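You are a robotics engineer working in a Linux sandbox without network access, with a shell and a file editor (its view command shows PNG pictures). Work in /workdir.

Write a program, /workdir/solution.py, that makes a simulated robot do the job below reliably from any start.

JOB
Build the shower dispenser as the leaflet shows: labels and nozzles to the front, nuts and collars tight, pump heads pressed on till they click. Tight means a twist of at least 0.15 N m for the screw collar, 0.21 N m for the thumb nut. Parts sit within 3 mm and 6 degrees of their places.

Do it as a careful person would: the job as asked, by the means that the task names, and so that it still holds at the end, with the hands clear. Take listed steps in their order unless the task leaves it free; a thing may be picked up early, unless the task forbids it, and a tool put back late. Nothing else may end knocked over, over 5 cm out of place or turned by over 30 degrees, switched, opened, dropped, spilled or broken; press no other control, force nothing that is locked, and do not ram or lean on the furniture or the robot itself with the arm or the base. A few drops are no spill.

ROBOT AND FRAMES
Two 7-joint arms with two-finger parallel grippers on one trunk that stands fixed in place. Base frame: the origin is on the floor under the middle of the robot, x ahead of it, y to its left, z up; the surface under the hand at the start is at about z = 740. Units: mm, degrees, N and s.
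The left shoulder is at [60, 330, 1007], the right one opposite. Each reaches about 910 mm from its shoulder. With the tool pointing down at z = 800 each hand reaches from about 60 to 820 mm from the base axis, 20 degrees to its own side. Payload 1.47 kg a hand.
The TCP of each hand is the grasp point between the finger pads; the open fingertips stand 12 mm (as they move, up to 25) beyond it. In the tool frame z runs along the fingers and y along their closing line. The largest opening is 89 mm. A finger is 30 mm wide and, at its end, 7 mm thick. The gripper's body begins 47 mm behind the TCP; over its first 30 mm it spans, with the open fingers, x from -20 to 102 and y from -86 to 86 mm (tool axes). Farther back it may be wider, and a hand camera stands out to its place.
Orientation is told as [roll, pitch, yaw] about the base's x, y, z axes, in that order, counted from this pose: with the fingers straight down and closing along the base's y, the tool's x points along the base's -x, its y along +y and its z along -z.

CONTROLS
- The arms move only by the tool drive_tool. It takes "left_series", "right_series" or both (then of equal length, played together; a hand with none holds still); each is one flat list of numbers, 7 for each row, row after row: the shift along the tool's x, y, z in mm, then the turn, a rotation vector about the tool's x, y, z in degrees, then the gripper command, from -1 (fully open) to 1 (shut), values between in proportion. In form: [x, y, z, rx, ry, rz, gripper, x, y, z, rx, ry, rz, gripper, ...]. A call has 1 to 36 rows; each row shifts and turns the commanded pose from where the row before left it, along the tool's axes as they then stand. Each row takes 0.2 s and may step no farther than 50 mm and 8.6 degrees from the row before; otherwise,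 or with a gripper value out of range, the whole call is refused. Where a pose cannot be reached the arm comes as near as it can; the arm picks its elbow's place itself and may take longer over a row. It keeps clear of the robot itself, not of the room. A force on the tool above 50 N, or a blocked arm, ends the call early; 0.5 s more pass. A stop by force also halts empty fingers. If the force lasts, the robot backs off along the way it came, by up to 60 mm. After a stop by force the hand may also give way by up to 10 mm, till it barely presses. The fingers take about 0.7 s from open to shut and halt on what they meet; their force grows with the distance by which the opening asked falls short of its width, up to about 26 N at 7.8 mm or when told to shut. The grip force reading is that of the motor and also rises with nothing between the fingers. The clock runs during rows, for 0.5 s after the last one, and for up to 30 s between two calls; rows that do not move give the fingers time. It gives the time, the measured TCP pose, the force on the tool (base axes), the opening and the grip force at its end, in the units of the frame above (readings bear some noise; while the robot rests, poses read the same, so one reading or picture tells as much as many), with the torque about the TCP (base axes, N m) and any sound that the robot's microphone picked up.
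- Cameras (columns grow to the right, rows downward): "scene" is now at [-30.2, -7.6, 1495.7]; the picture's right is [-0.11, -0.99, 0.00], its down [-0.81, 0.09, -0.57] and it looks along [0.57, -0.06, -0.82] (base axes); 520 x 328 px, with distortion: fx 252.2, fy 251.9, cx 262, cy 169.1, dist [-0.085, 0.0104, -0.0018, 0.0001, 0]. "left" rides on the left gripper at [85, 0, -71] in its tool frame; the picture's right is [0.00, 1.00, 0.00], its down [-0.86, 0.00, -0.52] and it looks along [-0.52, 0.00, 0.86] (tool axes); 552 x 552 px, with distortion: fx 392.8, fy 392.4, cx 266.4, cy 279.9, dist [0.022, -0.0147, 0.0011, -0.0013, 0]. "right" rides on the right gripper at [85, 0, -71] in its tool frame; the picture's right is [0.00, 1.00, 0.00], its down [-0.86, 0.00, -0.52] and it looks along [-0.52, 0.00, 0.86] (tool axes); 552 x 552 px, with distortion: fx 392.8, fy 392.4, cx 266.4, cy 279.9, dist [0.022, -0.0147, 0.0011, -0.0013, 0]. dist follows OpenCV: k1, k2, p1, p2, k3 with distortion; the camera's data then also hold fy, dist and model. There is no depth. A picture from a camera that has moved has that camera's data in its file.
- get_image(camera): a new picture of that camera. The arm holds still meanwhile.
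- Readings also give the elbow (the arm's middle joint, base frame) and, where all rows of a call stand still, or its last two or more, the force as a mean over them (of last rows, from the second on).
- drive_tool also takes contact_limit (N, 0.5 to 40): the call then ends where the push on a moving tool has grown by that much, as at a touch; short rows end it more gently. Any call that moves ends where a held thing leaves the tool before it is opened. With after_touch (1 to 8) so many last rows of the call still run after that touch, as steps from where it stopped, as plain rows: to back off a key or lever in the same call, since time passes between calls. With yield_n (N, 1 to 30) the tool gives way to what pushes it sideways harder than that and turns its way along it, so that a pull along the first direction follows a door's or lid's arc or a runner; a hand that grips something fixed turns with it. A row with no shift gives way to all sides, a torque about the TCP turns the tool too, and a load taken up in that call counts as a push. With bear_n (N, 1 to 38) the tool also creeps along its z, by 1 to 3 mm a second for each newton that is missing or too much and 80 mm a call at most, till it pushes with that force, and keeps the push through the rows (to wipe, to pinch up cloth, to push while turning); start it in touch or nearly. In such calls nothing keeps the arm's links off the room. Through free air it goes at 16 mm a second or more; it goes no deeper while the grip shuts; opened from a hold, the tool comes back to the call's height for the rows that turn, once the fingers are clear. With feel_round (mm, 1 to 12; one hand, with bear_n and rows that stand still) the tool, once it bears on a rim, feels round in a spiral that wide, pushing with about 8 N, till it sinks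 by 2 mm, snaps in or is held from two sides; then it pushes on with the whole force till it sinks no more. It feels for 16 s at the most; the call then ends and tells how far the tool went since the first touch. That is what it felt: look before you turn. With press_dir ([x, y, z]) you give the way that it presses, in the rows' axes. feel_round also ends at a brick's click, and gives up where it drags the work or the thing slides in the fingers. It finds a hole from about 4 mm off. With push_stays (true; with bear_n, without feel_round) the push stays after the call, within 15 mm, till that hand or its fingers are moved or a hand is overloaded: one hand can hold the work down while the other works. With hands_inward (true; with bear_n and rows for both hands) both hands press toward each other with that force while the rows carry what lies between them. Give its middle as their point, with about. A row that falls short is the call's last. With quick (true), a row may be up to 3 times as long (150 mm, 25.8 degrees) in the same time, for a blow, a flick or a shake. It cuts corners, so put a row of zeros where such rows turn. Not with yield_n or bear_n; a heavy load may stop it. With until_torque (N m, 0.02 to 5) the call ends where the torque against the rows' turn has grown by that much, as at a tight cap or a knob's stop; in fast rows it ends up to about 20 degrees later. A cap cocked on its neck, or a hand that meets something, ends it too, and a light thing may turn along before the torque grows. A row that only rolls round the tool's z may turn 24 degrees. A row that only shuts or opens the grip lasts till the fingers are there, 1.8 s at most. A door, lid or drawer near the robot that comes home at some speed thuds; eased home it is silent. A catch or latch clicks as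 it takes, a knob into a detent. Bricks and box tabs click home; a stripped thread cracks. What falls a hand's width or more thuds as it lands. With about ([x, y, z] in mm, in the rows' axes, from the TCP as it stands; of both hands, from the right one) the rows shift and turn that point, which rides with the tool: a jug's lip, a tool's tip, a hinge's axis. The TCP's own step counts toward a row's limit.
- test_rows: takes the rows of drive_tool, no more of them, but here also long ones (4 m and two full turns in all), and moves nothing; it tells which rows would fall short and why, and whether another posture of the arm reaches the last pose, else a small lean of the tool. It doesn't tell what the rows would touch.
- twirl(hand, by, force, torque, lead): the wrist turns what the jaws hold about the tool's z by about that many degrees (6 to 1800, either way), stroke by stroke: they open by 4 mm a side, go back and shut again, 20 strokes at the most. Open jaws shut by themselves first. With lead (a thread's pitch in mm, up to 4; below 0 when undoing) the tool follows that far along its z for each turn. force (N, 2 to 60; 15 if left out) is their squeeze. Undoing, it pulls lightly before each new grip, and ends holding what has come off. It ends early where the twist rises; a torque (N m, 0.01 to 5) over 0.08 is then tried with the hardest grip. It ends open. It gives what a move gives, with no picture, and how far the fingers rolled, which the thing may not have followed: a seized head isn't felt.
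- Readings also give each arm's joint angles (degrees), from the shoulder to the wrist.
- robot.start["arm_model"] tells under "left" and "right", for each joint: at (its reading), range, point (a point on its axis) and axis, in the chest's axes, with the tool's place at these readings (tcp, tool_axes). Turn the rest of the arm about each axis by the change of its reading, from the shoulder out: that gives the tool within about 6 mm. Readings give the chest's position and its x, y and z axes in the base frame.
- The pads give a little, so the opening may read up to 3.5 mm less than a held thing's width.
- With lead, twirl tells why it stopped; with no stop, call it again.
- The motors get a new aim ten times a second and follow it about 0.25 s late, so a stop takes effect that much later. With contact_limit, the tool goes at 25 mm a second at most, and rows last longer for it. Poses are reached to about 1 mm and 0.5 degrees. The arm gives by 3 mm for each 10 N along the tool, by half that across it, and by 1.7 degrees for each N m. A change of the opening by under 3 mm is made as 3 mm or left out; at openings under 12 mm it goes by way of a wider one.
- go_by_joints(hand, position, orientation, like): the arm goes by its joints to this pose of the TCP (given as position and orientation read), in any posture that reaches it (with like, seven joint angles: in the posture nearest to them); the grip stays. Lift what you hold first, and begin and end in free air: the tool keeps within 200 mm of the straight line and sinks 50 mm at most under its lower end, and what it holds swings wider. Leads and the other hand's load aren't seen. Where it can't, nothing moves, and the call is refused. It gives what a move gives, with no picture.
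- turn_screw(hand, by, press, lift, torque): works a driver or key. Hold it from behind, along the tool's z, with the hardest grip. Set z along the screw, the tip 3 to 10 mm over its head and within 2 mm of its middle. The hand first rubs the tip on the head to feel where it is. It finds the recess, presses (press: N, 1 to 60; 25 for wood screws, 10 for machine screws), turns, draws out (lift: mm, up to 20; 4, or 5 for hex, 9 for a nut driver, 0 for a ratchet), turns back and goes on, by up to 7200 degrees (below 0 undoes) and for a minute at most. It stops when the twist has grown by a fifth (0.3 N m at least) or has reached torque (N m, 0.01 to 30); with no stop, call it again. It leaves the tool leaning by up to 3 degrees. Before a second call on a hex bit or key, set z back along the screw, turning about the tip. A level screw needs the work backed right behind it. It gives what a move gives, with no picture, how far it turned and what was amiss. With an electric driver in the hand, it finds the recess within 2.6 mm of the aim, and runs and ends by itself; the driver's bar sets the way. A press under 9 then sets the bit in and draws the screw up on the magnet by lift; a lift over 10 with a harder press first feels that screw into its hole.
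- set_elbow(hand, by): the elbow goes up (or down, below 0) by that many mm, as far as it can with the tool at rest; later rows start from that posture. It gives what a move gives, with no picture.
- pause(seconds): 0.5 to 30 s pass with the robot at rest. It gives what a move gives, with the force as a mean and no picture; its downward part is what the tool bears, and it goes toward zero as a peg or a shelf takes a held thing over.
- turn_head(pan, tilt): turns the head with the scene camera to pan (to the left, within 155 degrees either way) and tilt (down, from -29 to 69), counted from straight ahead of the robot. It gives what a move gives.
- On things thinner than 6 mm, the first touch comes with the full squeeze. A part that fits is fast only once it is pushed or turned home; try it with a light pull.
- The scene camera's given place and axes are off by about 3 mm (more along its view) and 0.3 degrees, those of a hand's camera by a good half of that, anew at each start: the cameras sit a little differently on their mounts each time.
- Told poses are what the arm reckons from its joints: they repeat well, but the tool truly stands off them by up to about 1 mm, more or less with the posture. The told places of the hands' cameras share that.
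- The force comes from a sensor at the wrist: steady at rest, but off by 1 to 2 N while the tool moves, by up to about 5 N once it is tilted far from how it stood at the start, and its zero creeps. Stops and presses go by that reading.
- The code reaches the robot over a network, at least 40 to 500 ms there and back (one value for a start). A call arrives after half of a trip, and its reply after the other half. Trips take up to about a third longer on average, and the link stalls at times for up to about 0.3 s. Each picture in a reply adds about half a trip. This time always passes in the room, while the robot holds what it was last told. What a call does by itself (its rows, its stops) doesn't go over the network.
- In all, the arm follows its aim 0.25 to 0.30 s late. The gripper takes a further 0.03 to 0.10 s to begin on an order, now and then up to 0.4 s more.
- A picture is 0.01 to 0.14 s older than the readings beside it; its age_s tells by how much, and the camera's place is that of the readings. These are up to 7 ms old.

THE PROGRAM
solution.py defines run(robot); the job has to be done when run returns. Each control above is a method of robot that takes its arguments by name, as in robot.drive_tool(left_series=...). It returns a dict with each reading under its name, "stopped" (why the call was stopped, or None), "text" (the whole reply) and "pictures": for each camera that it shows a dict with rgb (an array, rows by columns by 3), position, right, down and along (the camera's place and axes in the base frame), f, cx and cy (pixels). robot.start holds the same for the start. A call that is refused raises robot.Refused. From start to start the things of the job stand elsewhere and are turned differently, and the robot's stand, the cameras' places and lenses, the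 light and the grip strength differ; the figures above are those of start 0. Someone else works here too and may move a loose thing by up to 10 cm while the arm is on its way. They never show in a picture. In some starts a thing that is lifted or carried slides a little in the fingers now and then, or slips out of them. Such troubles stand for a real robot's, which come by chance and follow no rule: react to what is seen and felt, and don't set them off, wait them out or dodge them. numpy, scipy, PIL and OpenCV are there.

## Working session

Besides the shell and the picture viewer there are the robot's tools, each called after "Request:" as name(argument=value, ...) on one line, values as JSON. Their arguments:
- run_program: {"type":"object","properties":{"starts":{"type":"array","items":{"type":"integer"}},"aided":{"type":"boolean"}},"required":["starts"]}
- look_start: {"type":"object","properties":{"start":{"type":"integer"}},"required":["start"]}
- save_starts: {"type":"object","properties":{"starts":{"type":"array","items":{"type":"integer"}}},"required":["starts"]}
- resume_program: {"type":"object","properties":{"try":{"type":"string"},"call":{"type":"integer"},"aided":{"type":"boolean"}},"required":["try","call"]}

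Start 0 reads:
t: 0.0
left_position: [420.3, 193.4, 1061.4]
left_orientation: [-0.1, 0.0, 0.0]
left_force: [0.0, 0.0, 0.0]
left_wrist_torque: [0.0, 0.0, 0.0]
left_gripper_width: 88.8
left_grasp_force: 0.1
left_joint angles: [38.5, -19.0, -15.0, 119.9, -4.8, 78.5, -154.7]
left_elbow: [31.1, 370.0, 1301.0]
right_position: [443.0, -277.2, 1040.1]
right_orientation: [0.0, 0.0, 0.0]
right_force: [0.0, 0.0, 0.0]
right_wrist_torque: [0.0, 0.0, 0.0]
right_gripper_width: 88.8
right_grasp_force: 0.0
right_joint angles: [89.5, -47.1, -57.6, 120.2, -38.2, 89.8, -137.3]
right_elbow: [103.0, -526.0, 1227.1]
chest position: [-0.1, -0.1, 1007.1]
chest axes: [[1.0, -0.0002, 0.0], [0.0002, 1.0, 0.0], [0.0, 0.0, 1.0]]
head pan, tilt: [-6.1, 54.9]
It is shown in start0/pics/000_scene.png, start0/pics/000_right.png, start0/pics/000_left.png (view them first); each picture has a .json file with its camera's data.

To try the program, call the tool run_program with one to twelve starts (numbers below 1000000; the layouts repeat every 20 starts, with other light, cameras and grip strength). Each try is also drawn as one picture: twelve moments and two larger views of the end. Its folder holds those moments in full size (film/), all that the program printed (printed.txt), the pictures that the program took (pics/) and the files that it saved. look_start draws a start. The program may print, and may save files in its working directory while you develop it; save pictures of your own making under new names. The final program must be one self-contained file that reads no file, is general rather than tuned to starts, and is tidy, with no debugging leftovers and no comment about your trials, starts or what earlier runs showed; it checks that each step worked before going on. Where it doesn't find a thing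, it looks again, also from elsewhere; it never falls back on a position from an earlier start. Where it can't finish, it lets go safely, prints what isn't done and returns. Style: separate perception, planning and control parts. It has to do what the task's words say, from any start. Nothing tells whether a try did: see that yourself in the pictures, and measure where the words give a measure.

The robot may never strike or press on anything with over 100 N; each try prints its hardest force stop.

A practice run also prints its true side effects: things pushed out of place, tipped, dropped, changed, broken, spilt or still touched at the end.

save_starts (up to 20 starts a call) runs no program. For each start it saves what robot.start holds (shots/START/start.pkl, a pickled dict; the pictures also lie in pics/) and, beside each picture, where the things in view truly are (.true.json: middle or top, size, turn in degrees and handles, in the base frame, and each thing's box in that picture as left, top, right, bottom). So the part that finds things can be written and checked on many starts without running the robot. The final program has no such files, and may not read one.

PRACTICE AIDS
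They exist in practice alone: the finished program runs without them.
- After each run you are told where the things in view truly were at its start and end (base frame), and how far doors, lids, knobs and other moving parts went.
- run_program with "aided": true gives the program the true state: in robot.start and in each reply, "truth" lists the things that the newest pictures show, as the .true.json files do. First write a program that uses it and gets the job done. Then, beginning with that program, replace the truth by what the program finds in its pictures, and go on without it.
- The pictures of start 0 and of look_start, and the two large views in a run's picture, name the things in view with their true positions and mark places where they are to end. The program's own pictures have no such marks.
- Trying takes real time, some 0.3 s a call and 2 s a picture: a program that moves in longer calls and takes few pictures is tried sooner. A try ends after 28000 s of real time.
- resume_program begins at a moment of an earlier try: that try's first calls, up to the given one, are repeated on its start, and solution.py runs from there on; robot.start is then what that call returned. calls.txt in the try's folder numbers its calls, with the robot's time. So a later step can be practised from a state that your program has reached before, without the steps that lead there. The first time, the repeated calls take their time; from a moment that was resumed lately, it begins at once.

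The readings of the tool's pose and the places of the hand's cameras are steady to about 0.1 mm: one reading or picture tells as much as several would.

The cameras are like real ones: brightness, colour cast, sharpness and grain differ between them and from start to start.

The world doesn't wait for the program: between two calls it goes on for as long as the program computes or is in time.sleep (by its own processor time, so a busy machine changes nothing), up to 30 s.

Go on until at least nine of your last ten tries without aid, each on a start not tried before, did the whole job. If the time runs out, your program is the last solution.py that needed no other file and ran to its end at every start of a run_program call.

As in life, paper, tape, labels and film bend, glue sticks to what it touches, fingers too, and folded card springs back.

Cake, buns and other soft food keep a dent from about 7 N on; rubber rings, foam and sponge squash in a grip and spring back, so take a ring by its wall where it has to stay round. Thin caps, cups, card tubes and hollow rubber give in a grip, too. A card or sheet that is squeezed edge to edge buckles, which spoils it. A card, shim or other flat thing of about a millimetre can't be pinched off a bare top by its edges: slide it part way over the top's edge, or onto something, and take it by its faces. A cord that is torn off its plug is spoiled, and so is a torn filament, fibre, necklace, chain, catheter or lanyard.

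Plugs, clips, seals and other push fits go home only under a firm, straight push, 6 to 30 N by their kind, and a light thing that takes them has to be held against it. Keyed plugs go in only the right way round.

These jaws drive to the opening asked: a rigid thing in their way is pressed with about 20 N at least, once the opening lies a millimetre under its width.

```bash
cd /workdir; ls -laR . | head -50; cat start0/pics/*.json; nproc; free -g; python3 -c "import cv2, scipy, numpy; print(cv2.__version__, scipy.__version__, numpy.__version__)"; pip list 2>/dev/null
```

```text
.:
total 16
drwxr-xr-x  4 agent agent 4096 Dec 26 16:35 .
drwxr-xr-x 22 root  root  4096 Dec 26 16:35 ..
drwxr-xr-x  2 agent agent 4096 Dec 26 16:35 pics
drwxr-xr-x  3 agent agent 4096 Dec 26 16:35 start0

./pics:
total 8
drwxr-xr-x 2 agent agent 4096 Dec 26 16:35 .
drwxr-xr-x 4 agent agent 4096 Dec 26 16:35 ..

./start0:
total 12
drwxr-xr-x 3 agent agent 4096 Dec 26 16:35 .
drwxr-xr-x 4 agent agent 4096 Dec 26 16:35 ..
drwxr-xr-x 2 agent agent 4096 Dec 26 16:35 pics

./start0/pics:
total 1000
drwxr-xr-x 2 agent agent   4096 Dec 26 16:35 .
drwxr-xr-x 3 agent agent   4096 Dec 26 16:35 ..
-rw-r--r-- 1 agent agent    273 Jan  1  1970 000_left.json
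-rw-r--r-- 1 agent agent 382069 Jan  1  1970 000_left.png
-rw-r--r-- 1 agent agent    271 Jan  1  1970 000_right.json
-rw-r--r-- 1 agent agent 351253 Jan  1  1970 000_right.png
-rw-r--r-- 1 agent agent    274 Jan  1  1970 000_scene.json
-rw-r--r-- 1 agent agent 264391 Jan  1  1970 000_scene.png
{"position": [334.2, 193.7, 1131.0], "right": [-0.0006, 1.0, -0.0018], "down": [0.8564, 0.0014, 0.5163], "along": [0.5163, -0.0012, -0.8564], "f": 392.8, "cx": 266.4, "cy": 279.9, "fy": 392.4, "dist": [0.022, -0.0147, 0.0011, -0.0013, 0], "model": "radial", "age_s": 0.037}{"position": [357.0, -277.7, 1109.6], "right": [0.0001, 1.0, -0.0002], "down": [0.8564, -0.0, 0.5164], "along": [0.5164, -0.0003, -0.8564], "f": 392.8, "cx": 266.4, "cy": 279.9, "fy": 392.4, "dist": [0.022, -0.0147, 0.0011, -0.0013, 0], "model": "radial", "age_s": 0.034}{"position": [-30.2, -7.6, 1495.7], "right": [-0.1058, -0.9944, 0.0], "down": [-0.8138, 0.0866, -0.5746], "along": [0.5714, -0.0608, -0.8184], "f": 252.2, "cx": 262.0, "cy": 169.1, "fy": 251.9, "dist": [-0.085, 0.0104, -0.0018, 0.0001, 0], "model": "radial", "age_s": 0.039}2
               total        used        free      shared  buff/cache   available
Mem:               3           0           3           0           0           3
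Swap:              0           0           0
4.12.0 1.16.1 2.3.5
```

View /workdir/start0/pics/000_scene.png

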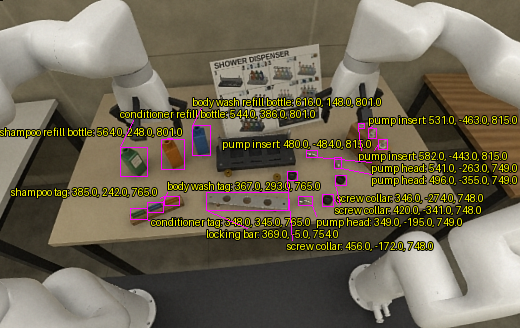

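View /workdir/start0/pics/000_right.png

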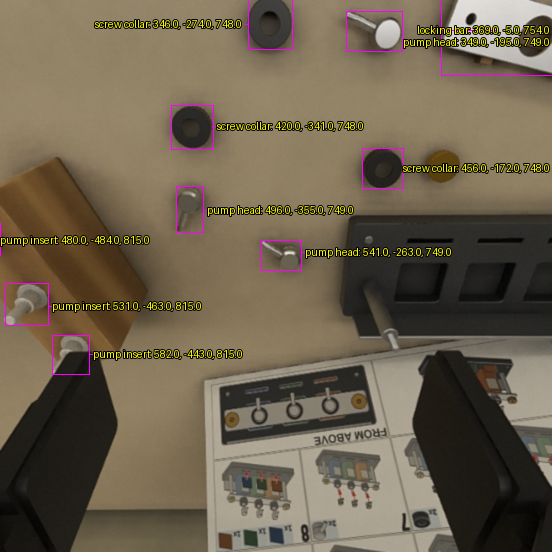

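View /workdir/start0/pics/000_left.png

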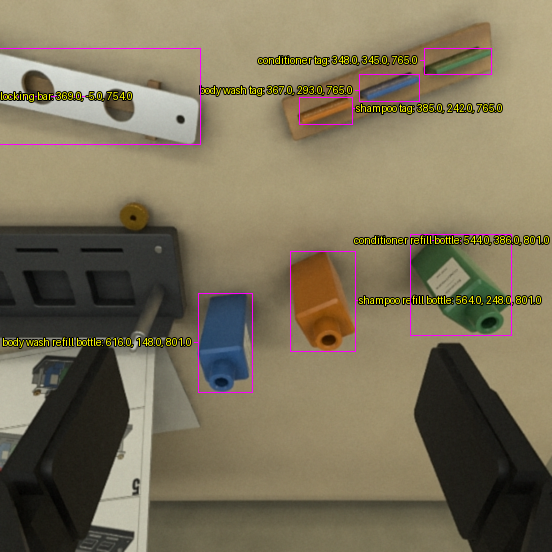

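Request:
save_starts(starts=[0,1,2,3,4,5,6,7,8,9,10,11,12,13,14,15,16,17,18,19])

```text
shots/0: start.pkl, pics/000_scene.true.json, pics/000_right.true.json, pics/000_left.true.json
shots/1: start.pkl, pics/000_scene.true.json, pics/000_right.true.json, pics/000_left.true.json
shots/2: start.pkl, pics/000_scene.true.json, pics/000_right.true.json, pics/000_left.true.json
shots/3: start.pkl, pics/000_scene.true.json, pics/000_right.true.json, pics/000_left.true.json
shots/4: start.pkl, pics/000_scene.true.json, pics/000_right.true.json, pics/000_left.true.json
shots/5: start.pkl, pics/000_scene.true.json, pics/000_right.true.json, pics/000_left.true.json
shots/6: start.pkl, pics/000_scene.true.json, pics/000_right.true.json, pics/000_left.true.json
shots/7: start.pkl, pics/000_scene.true.json, pics/000_right.true.json, pics/000_left.true.json
shots/8: start.pkl, pics/000_scene.true.json, pics/000_right.true.json, pics/000_left.true.json
shots/9: start.pkl, pics/000_scene.true.json, pics/000_right.true.json, pics/000_left.true.json
shots/10: start.pkl, pics/000_scene.true.json, pics/000_right.true.json, pics/000_left.true.json
shots/11: start.pkl, pics/000_scene.true.json, pics/000_right.true.json, pics/000_left.true.json
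shots/12: start.pkl, pics/000_scene.true.json, pics/000_right.true.json, pics/000_left.true.json
shots/13: start.pkl, pics/000_scene.true.json, pics/000_right.true.json, pics/000_left.true.json
shots/14: start.pkl, pics/000_scene.true.json, pics/000_right.true.json, pics/000_left.true.json
shots/15: start.pkl, pics/000_scene.true.json, pics/000_right.true.json, pics/000_left.true.json
shots/16: start.pkl, pics/000_scene.true.json, pics/000_right.true.json, pics/000_left.true.json
shots/17: start.pkl, pics/000_scene.true.json, pics/000_right.true.json, pics/000_left.true.json
shots/18: start.pkl, pics/000_scene.true.json, pics/000_right.true.json, pics/000_left.true.json
shots/19: start.pkl, pics/000_scene.true.json, pics/000_right.true.json, pics/000_left.true.json
```

Request:
look_start(start=1)

```text
t: 0.0
left_position: [372.1, 121.4, 1138.4]
left_orientation: [0.0, 0.0, 0.0]
left_force: [0.0, 0.0, 0.0]
left_wrist_torque: [0.0, 0.0, 0.0]
left_gripper_width: 88.9
left_grasp_force: 0.1
left_joint angles: [52.2, -19.0, -14.5, 107.1, -4.7, 91.3, -141.6]
left_elbow: [41.9, 375.2, 1300.9]
right_position: [339.3, -195.5, 1128.9]
right_orientation: [0.0, 0.0, 0.0]
right_force: [0.0, 0.0, 0.0]
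right_wrist_torque: [0.0, 0.0, 0.0]
right_gripper_width: 88.9
right_grasp_force: 0.0
right_joint angles: [63.9, -35.5, -24.7, 118.2, -14.1, 94.6, -137.8]
right_elbow: [22.0, -458.0, 1273.2]
chest position: [0.1, -0.2, 1007.2]
chest axes: [[1.0, -0.0002, 0.0], [0.0002, 1.0, 0.0], [0.0, 0.0, 1.0]]
head pan, tilt: [-8.9, 53.2]
pictures: runs/002_start1/pics/000_scene.png, runs/002_start1/pics/000_right.png, runs/002_start1/pics/000_left.png
```

```bash
cd /workdir; ls shots/0 shots/0/pics; cat shots/0/pics/000_scene.true.json; echo; python3 -c "
import pickle
d=pickle.load(open('shots/0/start.pkl','rb'))
for k,v in d.items():
    if k=='pictures':
        for c,p in v.items(): print(c,{a:(b if a!='rgb' else b.shape) for a,b in p.items()})
    else: print(repr(k),v)
"
```

```text
shots/0:
pics
start.pkl

shots/0/pics:
000_left.json
000_left.png
000_left.true.json
000_right.json
000_right.png
000_right.true.json
000_scene.json
000_scene.png
000_scene.true.json
{"time_s": 0.0, "things": [{"name": "shampoo refill bottle", "centre": [564.0, 248.0, 801.0], "size": [46.0, 46.0, 122.0], "yaw": 118.0, "tilt": 0, "foot_top_z": [740.0, 862.0], "box": [161, 139, 184, 169]}, {"name": "pump insert", "centre": [480.0, -484.0, 815.0], "size": [23.0, 23.0, 128.0], "yaw": -68.0, "tilt": 0, "foot_top_z": [751.0, 879.0], "box": [378, 139, 387, 149]}, {"name": "shampoo tag", "centre": [385.0, 242.0, 765.0], "size": [42.0, 4.0, 40.0], "yaw": -70.0, "tilt": 0, "foot_top_z": [745.0, 785.0], "box": [164, 196, 179, 205]}, {"name": "conditioner refill bottle", "centre": [544.0, 386.0, 801.0], "size": [46.0, 46.0, 122.0], "yaw": -34.0, "tilt": 0, "foot_top_z": [740.0, 862.0], "box": [120, 147, 147, 176]}, {"name": "pump insert", "centre": [531.0, -463.0, 815.0], "size": [23.0, 23.0, 128.0], "yaw": -68.0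, "tilt": 0, "foot_top_z": [751.0, 879.0], "box": [368, 128, 376, 138]}, {"name": "conditioner tag", "centre": [348.0, 345.0, 765.0], "size": [42.0, 4.0, 40.0], "yaw": -70.0, "tilt": 0, "foot_top_z": [745.0, 785.0], "box": [130, 208, 147, 219]}, {"name": "body wash refill bottle", "centre": [616.0, 148.0, 801.0], "size": [46.0, 46.0, 122.0], "yaw": -172.0, "tilt": 0, "foot_top_z": [740.0, 862.0], "box": [192, 125, 210, 155]}, {"name": "pump insert", "centre": [582.0, -443.0, 815.0], "size": [23.0, 23.0, 128.0], "yaw": -68.0, "tilt": 0, "foot_top_z": [751.0, 879.0], "box": [358, 123, 364, 128]}, {"name": "body wash tag", "centre": [367.0, 293.0, 765.0], "size": [42.0, 4.0, 40.0], "yaw": -70.0, "tilt": 0, "foot_top_z": [745.0, 785.0], "box": [147, 202, 163, 212]}, {"name": "locking bar", "centre": [369.0, -5.0, 754.0], "size": [274.0, 40.0, 5.0], "yaw": -102.0, "tilt": 0, "foot_top_z": [752.0, 757.0], "box": [206, 192, 288, 210]}, {"name": "screw collar", "centre": [456.0, -172.0, 748.0], "size": [33.0, 33.0, 16.0], "yaw": -98.0, "tilt": 0, "foot_top_z": [740.0, 756.0], "box": [287, 171, 297, 180]}, {"name": "pump head", "centre": [541.0, -263.0, 749.0], "size": [22.0, 45.0, 19.0], "yaw": -34.0, "tilt": 0, "foot_top_z": [740.0, 759.0], "box": [306, 150, 317, 157]}, {"name": "screw collar", "centre": [346.0, -274.0, 748.0], "size": [33.0, 33.0, 16.0], "yaw": -59.0, "tilt": 0, "foot_top_z": [740.0, 756.0], "box": [322, 194, 333, 206]}, {"name": "pump head", "centre": [496.0, -355.0, 749.0], "size": [22.0, 45.0, 19.0], "yaw": 66.0, "tilt": 0, "foot_top_z": [740.0, 759.0], "box": [334, 157, 341, 168]}, {"name": "screw collar", "centre": [420.0, -341.0, 748.0], "size": [33.0, 33.0, 16.0], "yaw": 122.0, "tilt": 0, "foot_top_z": [740.0, 756.0], "box": [335, 175, 346, 185]}, {"name":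 "pump head", "centre": [349.0, -195.0, 749.0], "size": [22.0, 45.0, 19.0], "yaw": -23.0, "tilt": 0, "foot_top_z": [740.0, 759.0], "box": [298, 196, 312, 205]}]}
'stopped' None
'text' t: 0.0
left_position: [420.3, 193.4, 1061.4]
left_orientation: [-0.1, 0.0, 0.0]
left_force: [0.0, 0.0, 0.0]
left_wrist_torque: [0.0, 0.0, 0.0]
left_gripper_width: 88.8
left_grasp_force: 0.1
left_joint angles: [38.5, -19.0, -15.0, 119.9, -4.8, 78.5, -154.7]
left_elbow: [31.1, 370.0, 1301.0]
right_position: [443.0, -277.2, 1040.1]
right_orientation: [0.0, 0.0, 0.0]
right_force: [0.0, 0.0, 0.0]
right_wrist_torque: [0.0, 0.0, 0.0]
right_gripper_width: 88.8
right_grasp_force: 0.0
right_joint angles: [89.5, -47.1, -57.6, 120.2, -38.2, 89.8, -137.3]
right_elbow: [103.0, -526.0, 1227.1]
chest position: [-0.1, -0.1, 1007.1]
chest axes: [[1.0, -0.0002, 0.0], [0.0002, 1.0, 0.0], [0.0, 0.0, 1.0]]
head pan, tilt: [-6.1, 54.9]
't' 0.0
'left_position' [420.3, 193.4, 1061.4]
'left_orientation' [-0.1, 0.0, 0.0]
'left_force' [0.0, 0.0, 0.0]
'left_wrist_torque' [0.0, 0.0, 0.0]
'left_gripper_width' 88.8
'left_grasp_force' 0.1
'left_joint angles' [38.5, -19.0, -15.0, 119.9, -4.8, 78.5, -154.7]
'left_elbow' [31.1, 370.0, 1301.0]
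'right_position' [443.0, -277.2, 1040.1]
'right_orientation' [0.0, 0.0, 0.0]
'right_force' [0.0, 0.0, 0.0]
'right_wrist_torque' [0.0, 0.0, 0.0]
'right_gripper_width' 88.8
'right_grasp_force' 0.0
'right_joint angles' [89.5, -47.1, -57.6, 120.2, -38.2, 89.8, -137.3]
'right_elbow' [103.0, -526.0, 1227.1]
'chest position' [-0.1, -0.1, 1007.1]
'chest axes' [[1.0, -0.0002, 0.0], [0.0002, 1.0, 0.0], [0.0, 0.0, 1.0]]
'head pan, tilt' [-6.1, 54.9]
scene {'position': array([ -30.2,   -7.6, 1495.7]), 'right': array([-0.1058, -0.9944,  0.    ]), 'down': array([-0.8138,  0.0866, -0.5746]), 'along': array([ 0.5714, -0.0608, -0.8184]), 'f': 252.2, 'cx': 262.0, 'cy': 169.1, 'fy': 251.9, 'dist': array([-0.085 ,  0.0104, -0.0018,  0.0001,  0.    ]), 'model': 'radial', 'age_s': 0.039, 'rgb': (328, 520, 3)}
right {'position': array([ 357. , -277.7, 1109.6]), 'right': array([ 1.e-04,  1.e+00, -2.e-04]), 'down': array([ 0.8564, -0.    ,  0.5164]), 'along': array([ 5.164e-01, -3.000e-04, -8.564e-01]), 'f': 392.8, 'cx': 266.4, 'cy': 279.9, 'fy': 392.4, 'dist': array([ 0.022 , -0.0147,  0.0011, -0.0013,  0.    ]), 'model': 'radial', 'age_s': 0.034, 'rgb': (552, 552, 3)}
left {'position': array([ 334.2,  193.7, 1131. ]), 'right': array([-6.0e-04,  1.0e+00, -1.8e-03]), 'down': array([0.8564, 0.0014, 0.5163]), 'along': array([ 0.5163, -0.0012, -0.8564]), 'f': 392.8, 'cx': 266.4, 'cy': 279.9, 'fy': 392.4, 'dist': array([ 0.022 , -0.0147,  0.0011, -0.0013,  0.    ]), 'model': 'radial', 'age_s': 0.037, 'rgb': (552, 552, 3)}
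'arm_model' {'left': {'at': [38.51, -18.99, -15.0, 119.89, -4.81, 78.5, -154.73], 'range': [[-175.0, 175.0], [-116.0, 118.0], [-175.0, 175.0], [-3.0, 181.0], [-175.0, 175.0], [-95.0, 178.0], [-175.0, 175.0]], 'point': [[60.0, 330.0, 0.0], [60.0, 330.0, 0.0], [-14.6, 389.3, 277.1], [31.4, 370.1, 293.6], [351.7, 226.3, 301.1], [351.7, 226.3, 301.1], [420.4, 193.7, 204.2]], 'axis': [[0.0, 0.0, -1.0], [0.6226, 0.7825, 0.0], [0.2546, -0.2026, -0.9456], [0.4099, 0.9082, -0.0842], [-0.8862, 0.4184, 0.1988], [0.4265, 0.9045, -0.002], [0.0004, 0.002, 1.0]], 'slides': [False, False, False, False, False, False, False], 'tcp': [420.3, 193.4, 54.4], 'tool_axes': [[-1.0, -0.0003, 0.0004], [-0.0003, 1.0, -0.002], [-0.0004, -0.002, -1.0]]}, 'right': {'at': [89.51, -47.09, -57.58, 120.22, -38.2, 89.81, -137.29], 'range': [[-175.0, 175.0], [-116.0, 118.0], [-175.0, 175.0], [-3.0, 181.0], [-175.0, 175.0], [-95.0, 178.0], [-175.0, 175.0]], 'point': [[60.0, -330.0, 0.0], [60.0, -330.0, 0.0], [58.2, -544.6, 199.5], [102.6, -525.8, 220.1], [387.1, -328.7, 279.9], [387.1, -328.7, 279.9], [443.0, -277.2, 182.9]], 'axis': [[0.0, 0.0, 1.0], [-1.0, 0.0086, 0.0], [-0.0063, -0.7324, 0.6808], [-0.5313, 0.5792, 0.6183], [0.7352, 0.6779, -0.0034], [-0.6779, 0.7352, -0.0001], [0.0001, -0.0001, -1.0]], 'slides': [False, False, False, False, False, False, False], 'tcp': [443.0, -277.2, 33.1], 'tool_axes': [[-1.0, 0.0005, -0.0001], [0.0005, 1.0, -0.0001], [0.0001, -0.0001, -1.0]]}}
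```

View /workdir/runs/002_start1/pics/000_scene.png

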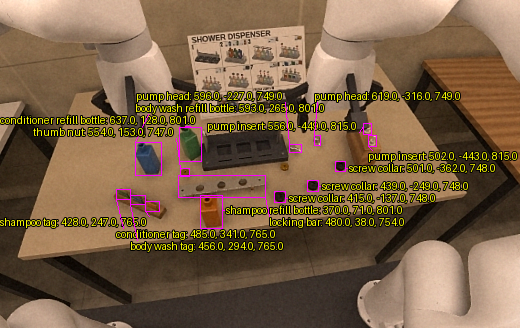

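```bash
cd /workdir; mkdir -p dev v; python3 -c "
import cv2, numpy as np
for k in range(2):
    ims=[cv2.resize(cv2.imread(f'shots/{i}/pics/000_scene.png')[20:260,50:450],None,fx=1.6,fy=1.6,interpolation=cv2.INTER_CUBIC) for i in range(k*10,k*10+10)]
    for j,im in enumerate(ims): cv2.putText(im,str(k*10+j),(5,25),0,0.8,(0,255,255),2)
    ims+= [np.zeros_like(ims[0])]*2
    cv2.imwrite(f'v/m{k}.png',np.vstack([np.hstack(ims[r*3:r*3+3]) for r in range(4)]))
"
python3 -c "
import json,glob
for i in range(20):
    th={}
    for f in glob.glob(f'/workdir/shots/{i}/pics/*.true.json'):
        for t in json.load(open(f))['things']:
            th[(t['name'],tuple(t['centre']))]=t
    print(i,' | '.join(f\"{k[0].replace('refill bottle','B').replace('pump ','').replace('screw ','').replace('conditioner','co').replace('shampoo','sh').replace('body wash','bw').replace('locking ','').replace('thumb ','')} {int(k[1][0])},{int(k[1][1])},{int(t['yaw'])}\" for k,t in sorted(th.items())))
names={}
for f in glob.glob(f'/workdir/shots/*/pics/*.true.json'):
    for t in json.load(open(f))['things']:
        names.setdefault(t['name'],set()).add((tuple(t['size']),tuple(t['foot_top_z']),t['tilt'],tuple(t.keys())))
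for k,v in names.items(): print(k,v)
"
```

```text
0 bw B 616,148,-172 | bw tag 367,293,-70 | co B 544,386,-34 | co tag 348,345,-70 | bar 369,-5,-102 | head 349,-195,-23 | head 496,-355,66 | head 541,-263,-34 | insert 480,-484,-68 | insert 531,-463,-68 | insert 582,-443,-68 | collar 346,-274,-59 | collar 420,-341,122 | collar 456,-172,-98 | sh B 564,248,118 | sh tag 385,242,-70
1 bw B 593,265,173 | bw tag 456,294,-122 | co B 637,128,123 | co tag 485,341,-122 | bar 480,38,-89 | head 596,-227,-41 | head 619,-316,-89 | head 709,-177,-35 | insert 502,-443,-97 | insert 556,-449,-97 | collar 415,-137,-92 | collar 439,-249,-104 | collar 501,-362,-134 | sh B 370,71,177 | sh tag 428,247,-122 | nut 554,153,-126
2 bw B 456,283,-32 | bw tag 331,267,-80 | co B 594,277,11 | co tag 322,321,-80 | bar 346,-8,-99 | head 478,-252,-40 | head 580,-357,-52 | head 596,-261,-73 | insert 571,-495,-55 | insert 616,-463,-55 | collar 332,-328,-114 | collar 358,-241,82 | collar 440,-348,-60 | sh B 555,189,-9 | sh tag 340,213,-80 | nut 437,189,62
3 bw B 562,128,-79 | bw tag 303,355,-102 | co B 490,433,-176 | co tag 314,409,-102 | bar 255,50,-83 | head 468,-170,-49 | head 473,-232,-137 | head 570,-220,-47 | insert 533,-379,-118 | insert 582,-405,-118 | insert 630,-431,-118 | collar 264,-155,-108 | collar 271,-240,-54 | collar 350,-282,-55 | sh B 429,221,151 | sh tag 291,301,-102
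4 bw B 435,293,-180 | bw tag 273,436,-113 | co B 473,442,-167 | co tag 294,487,-113 | bar 275,175,-82 | head 334,-48,-8 | head 413,-161,-91 | head 492,-171,-49 | insert 405,-307,-111 | insert 456,-326,-111 | insert 508,-346,-111 | collar 266,-261,121 | collar 338,-233,-116 | collar 377,27,-99 | sh B 375,534,-5 | sh tag 251,386,-113
5 bw B 631,333,49 | bw tag 464,471,-123 | co B 656,55,-7 | co tag 495,517,-123 | bar 389,91,-78 | head 447,-177,-14 | head 545,-203,-153 | head 572,-110,-87 | insert 444,-358,-88 | insert 499,-356,-88 | insert 554,-354,-88 | collar 315,-275,-86 | collar 355,-199,-87 | collar 418,-249,-122 | sh B 590,240,63 | sh tag 434,425,-123
6 bw B 696,161,-23 | bw tag 407,405,-66 | co B 543,403,53 | co tag 385,456,-66 | bar 433,116,-98 | head 466,-81,-172 | head 579,-204,154 | head 637,-131,-40 | insert 499,-317,-115 | insert 548,-340,-115 | insert 598,-364,-115 | collar 384,-146,-70 | collar 392,-250,-129 | collar 507,-201,-86 | sh B 725,302,-34 | sh tag 429,355,-66
7 bw B 549,273,-59 | bw tag 292,400,-103 | co B 413,392,-4 | co tag 304,454,-103 | bar 295,91,-89 | head 365,-90,-110 | head 469,-104,-100 | head 583,-165,-159 | insert 533,-339,-81 | insert 587,-330,-81 | insert 642,-322,-81 | collar 279,-137,-92 | collar 318,-332,-72 | collar 356,-202,-100 | sh B 426,485,98 | sh tag 280,346,-103
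8 bw B 528,554,53 | bw tag 360,356,-67 | co B 469,397,-127 | co tag 339,406,-67 | bar 387,72,-80 | head 434,-237,-13 | head 575,-164,-97 | head 650,-136,-94 | insert 555,-366,-122 | insert 601,-395,-122 | insert 648,-424,-122 | collar 337,-170,-102 | collar 339,-275,90 | collar 419,-377,-102 | sh B 544,304,-54 | sh tag 381,305,-67
9 bw B 276,65,-3 | bw tag 370,402,-89 | co B 484,430,-165 | co tag 369,457,-89 | bar 398,9,-90 | head 408,-226,-53 | head 483,-186,-66 | head 567,-271,-13 | insert 478,-449,-66 | insert 528,-427,-66 | insert 579,-405,-66 | collar 272,-368,-3 | collar 349,-219,-98 | collar 357,-339,-101 | sh B 673,239,69 | sh tag 371,347,-89
10 bw B 441,418,-158 | bw tag 281,356,-84 | co B 454,194,129 | co tag 275,411,-84 | bar 308,83,-88 | head 242,-110,-56 | head 461,-208,116 | head 546,-219,-81 | insert 367,-378,-80 | insert 421,-369,-80 | insert 475,-360,-80 | collar 230,-281,83 | collar 270,-228,-88 | collar 298,-173,-88 | sh B 372,273,62 | sh tag 286,301,-84
11 bw B 502,220,146 | bw tag 309,376,-102 | co B 589,70,1 | co tag 321,430,-102 | bar 315,51,-110 | head 381,-247,-9 | head 557,-205,-98 | head 623,-180,-102 | insert 479,-359,-117 | insert 528,-384,-117 | insert 577,-409,-117 | collar 279,-274,-91 | collar 288,-211,-85 | collar 360,-394,-22 | sh B 445,355,-106 | sh tag 298,323,-102
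12 bw B 510,220,-10 | bw tag 315,434,-63 | co B 418,548,-58 | co tag 290,483,-63 | bar 329,95,-102 | head 405,-265,29 | head 480,-216,-5 | head 539,-79,-158 | insert 414,-377,-82 | insert 468,-370,-82 | insert 523,-362,-82 | collar 244,-122,-88 | collar 260,-221,-70 | collar 327,-370,59 | sh B 227,242,18 | sh tag 340,385,-63
13 bw B 336,329,170 | bw tag 260,256,-93 | co B 556,-149,168 | co tag 262,311,-93 | bar 246,-48,-96 | head 322,-273,-75 | head 482,-362,-31 | head 491,-291,-110 | insert 460,-511,-67 | insert 511,-490,-67 | insert 562,-469,-67 | collar 232,-270,-151 | collar 284,-356,-77 | collar 315,-424,-75 | sh B 459,166,96 | sh tag 257,201,-93
14 bw B 764,378,-107 | bw tag 541,337,-66 | co B 673,292,-155 | co tag 519,387,-66 | bar 480,9,-84 | head 495,-278,-12 | head 618,-331,-128 | head 687,-248,100 | insert 817,-398,-64 | collar 443,-389,-113 | collar 484,-212,-61 | collar 523,-348,-102 | sh B 570,141,-156 | sh tag 564,287,-66 | nut 572,-203,-55 | nut 657,147,52
15 bw B 558,388,34 | bw tag 374,343,-96 | co B 260,-85,-64 | co tag 379,398,-96 | bar 340,-10,-90 | head 437,-288,-93 | head 451,-345,-125 | head 508,-235,-59 | insert 558,-452,-92 | insert 613,-454,-92 | insert 668,-456,-92 | collar 313,-298,-104 | collar 328,-194,-5 | collar 393,-345,-88 | sh B 413,158,-42 | sh tag 368,289,-96
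16 bw B 593,142,16 | bw tag 393,258,-76 | co B 709,240,39 | co tag 380,312,-76 | bar 445,-67,-88 | head 576,-280,-48 | head 578,-341,-96 | head 653,-313,-41 | insert 657,-487,-57 | collar 391,-377,-59 | collar 445,-269,-125 | collar 457,-390,-78 | sh B 578,324,-25 | sh tag 406,205,-76 | nut 376,-196,-114 | nut 537,1,75
17 bw B 570,180,-144 | bw tag 483,336,-65 | co B 701,74,67 | co tag 460,386,-65 | bar 460,51,-96 | head 596,-159,-92 | head 626,-232,-6 | head 703,-144,-78 | insert 649,-394,-111 | insert 700,-414,-111 | collar 377,-358,-97 | collar 400,-189,-59 | collar 449,-284,-80 | sh B 766,314,-49 | sh tag 506,286,-65 | nut 529,3,-74
18 bw B 566,391,132 | bw tag 362,367,-75 | co B 722,416,148 | co tag 349,420,-75 | bar 359,99,-82 | head 465,-168,-33 | head 552,-265,-90 | head 555,-183,82 | insert 619,-355,-94 | collar 334,-154,-116 | collar 412,-367,-116 | collar 421,-269,138 | sh B 476,428,99 | sh tag 376,313,-75 | nut 431,188,85 | nut 451,-60,-124
19 bw B 600,274,89 | bw tag 273,196,-94 | co B 459,127,-166 | co tag 277,251,-94 | bar 341,-102,-95 | head 289,-355,-154 | head 399,-339,-168 | head 474,-285,-137 | insert 535,-439,-111 | insert 586,-458,-111 | insert 637,-478,-111 | collar 225,-250,-130 | collar 273,-492,35 | collar 305,-291,-92 | sh B 451,368,-154 | sh tag 270,141,-94
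shampoo refill bottle {((46.0, 46.0, 122.0), (740.0, 862.0), 0, ('name', 'centre', 'size', 'yaw', 'tilt', 'foot_top_z', 'box')), ((46.0, 46.0, 122.0), (740.0, 862.0), 0, ('name', 'centre', 'size', 'yaw', 'tilt', 'foot_top_z'))}
pump insert {((23.0, 23.0, 128.0), (751.0, 879.0), 0, ('name', 'centre', 'size', 'yaw', 'tilt', 'foot_top_z', 'box')), ((23.0, 23.0, 128.0), (751.0, 879.0), 0, ('name', 'centre', 'size', 'yaw', 'tilt', 'foot_top_z'))}
shampoo tag {((42.0, 4.0, 40.0), (745.0, 785.0), 0, ('name', 'centre', 'size', 'yaw', 'tilt', 'foot_top_z', 'box')), ((42.0, 4.0, 40.0), (745.0, 785.0), 0, ('name', 'centre', 'size', 'yaw', 'tilt', 'foot_top_z'))}
conditioner refill bottle {((46.0, 46.0, 122.0), (740.0, 862.0), 0, ('name', 'centre', 'size', 'yaw', 'tilt', 'foot_top_z', 'box')), ((46.0, 46.0, 122.0), (740.0, 862.0), 0, ('name', 'centre', 'size', 'yaw', 'tilt', 'foot_top_z'))}
conditioner tag {((42.0, 4.0, 40.0), (745.0, 785.0), 0, ('name', 'centre', 'size', 'yaw', 'tilt', 'foot_top_z', 'box')), ((42.0, 4.0, 40.0), (745.0, 785.0), 0, ('name', 'centre', 'size', 'yaw', 'tilt', 'foot_top_z'))}
body wash refill bottle {((46.0, 46.0, 122.0), (740.0, 862.0), 0, ('name', 'centre', 'size', 'yaw', 'tilt', 'foot_top_z', 'box')), ((46.0, 46.0, 122.0), (740.0, 862.0), 0, ('name', 'centre', 'size', 'yaw', 'tilt', 'foot_top_z'))}
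body wash tag {((42.0, 4.0, 40.0), (745.0, 785.0), 0, ('name', 'centre', 'size', 'yaw', 'tilt', 'foot_top_z', 'box')), ((42.0, 4.0, 40.0), (745.0, 785.0), 0, ('name', 'centre', 'size', 'yaw', 'tilt', 'foot_top_z'))}
locking bar {((274.0, 40.0, 5.0), (752.0, 757.0), 0, ('name', 'centre', 'size', 'yaw', 'tilt', 'foot_top_z')), ((274.0, 40.0, 5.0), (752.0, 757.0), 0, ('name', 'centre', 'size', 'yaw', 'tilt', 'foot_top_z', 'box'))}
screw collar {((33.0, 33.0, 16.0), (740.0, 756.0), 0, ('name', 'centre', 'size', 'yaw', 'tilt', 'foot_top_z')), ((33.0, 33.0, 16.0), (740.0, 756.0), 0, ('name', 'centre', 'size', 'yaw', 'tilt', 'foot_top_z', 'box'))}
pump head {((22.0, 45.0, 19.0), (740.0, 759.0), 0, ('name', 'centre', 'size', 'yaw', 'tilt', 'foot_top_z')), ((22.0, 45.0, 19.0), (740.0, 759.0), 0, ('name', 'centre', 'size', 'yaw', 'tilt', 'foot_top_z', 'box'))}
thumb nut {((28.0, 28.0, 14.0), (740.0, 754.0), 0, ('name', 'centre', 'size', 'yaw', 'tilt', 'foot_top_z')), ((28.0, 28.0, 14.0), (740.0, 754.0), 0, ('name', 'centre', 'size', 'yaw', 'tilt', 'foot_top_z', 'box'))}
```

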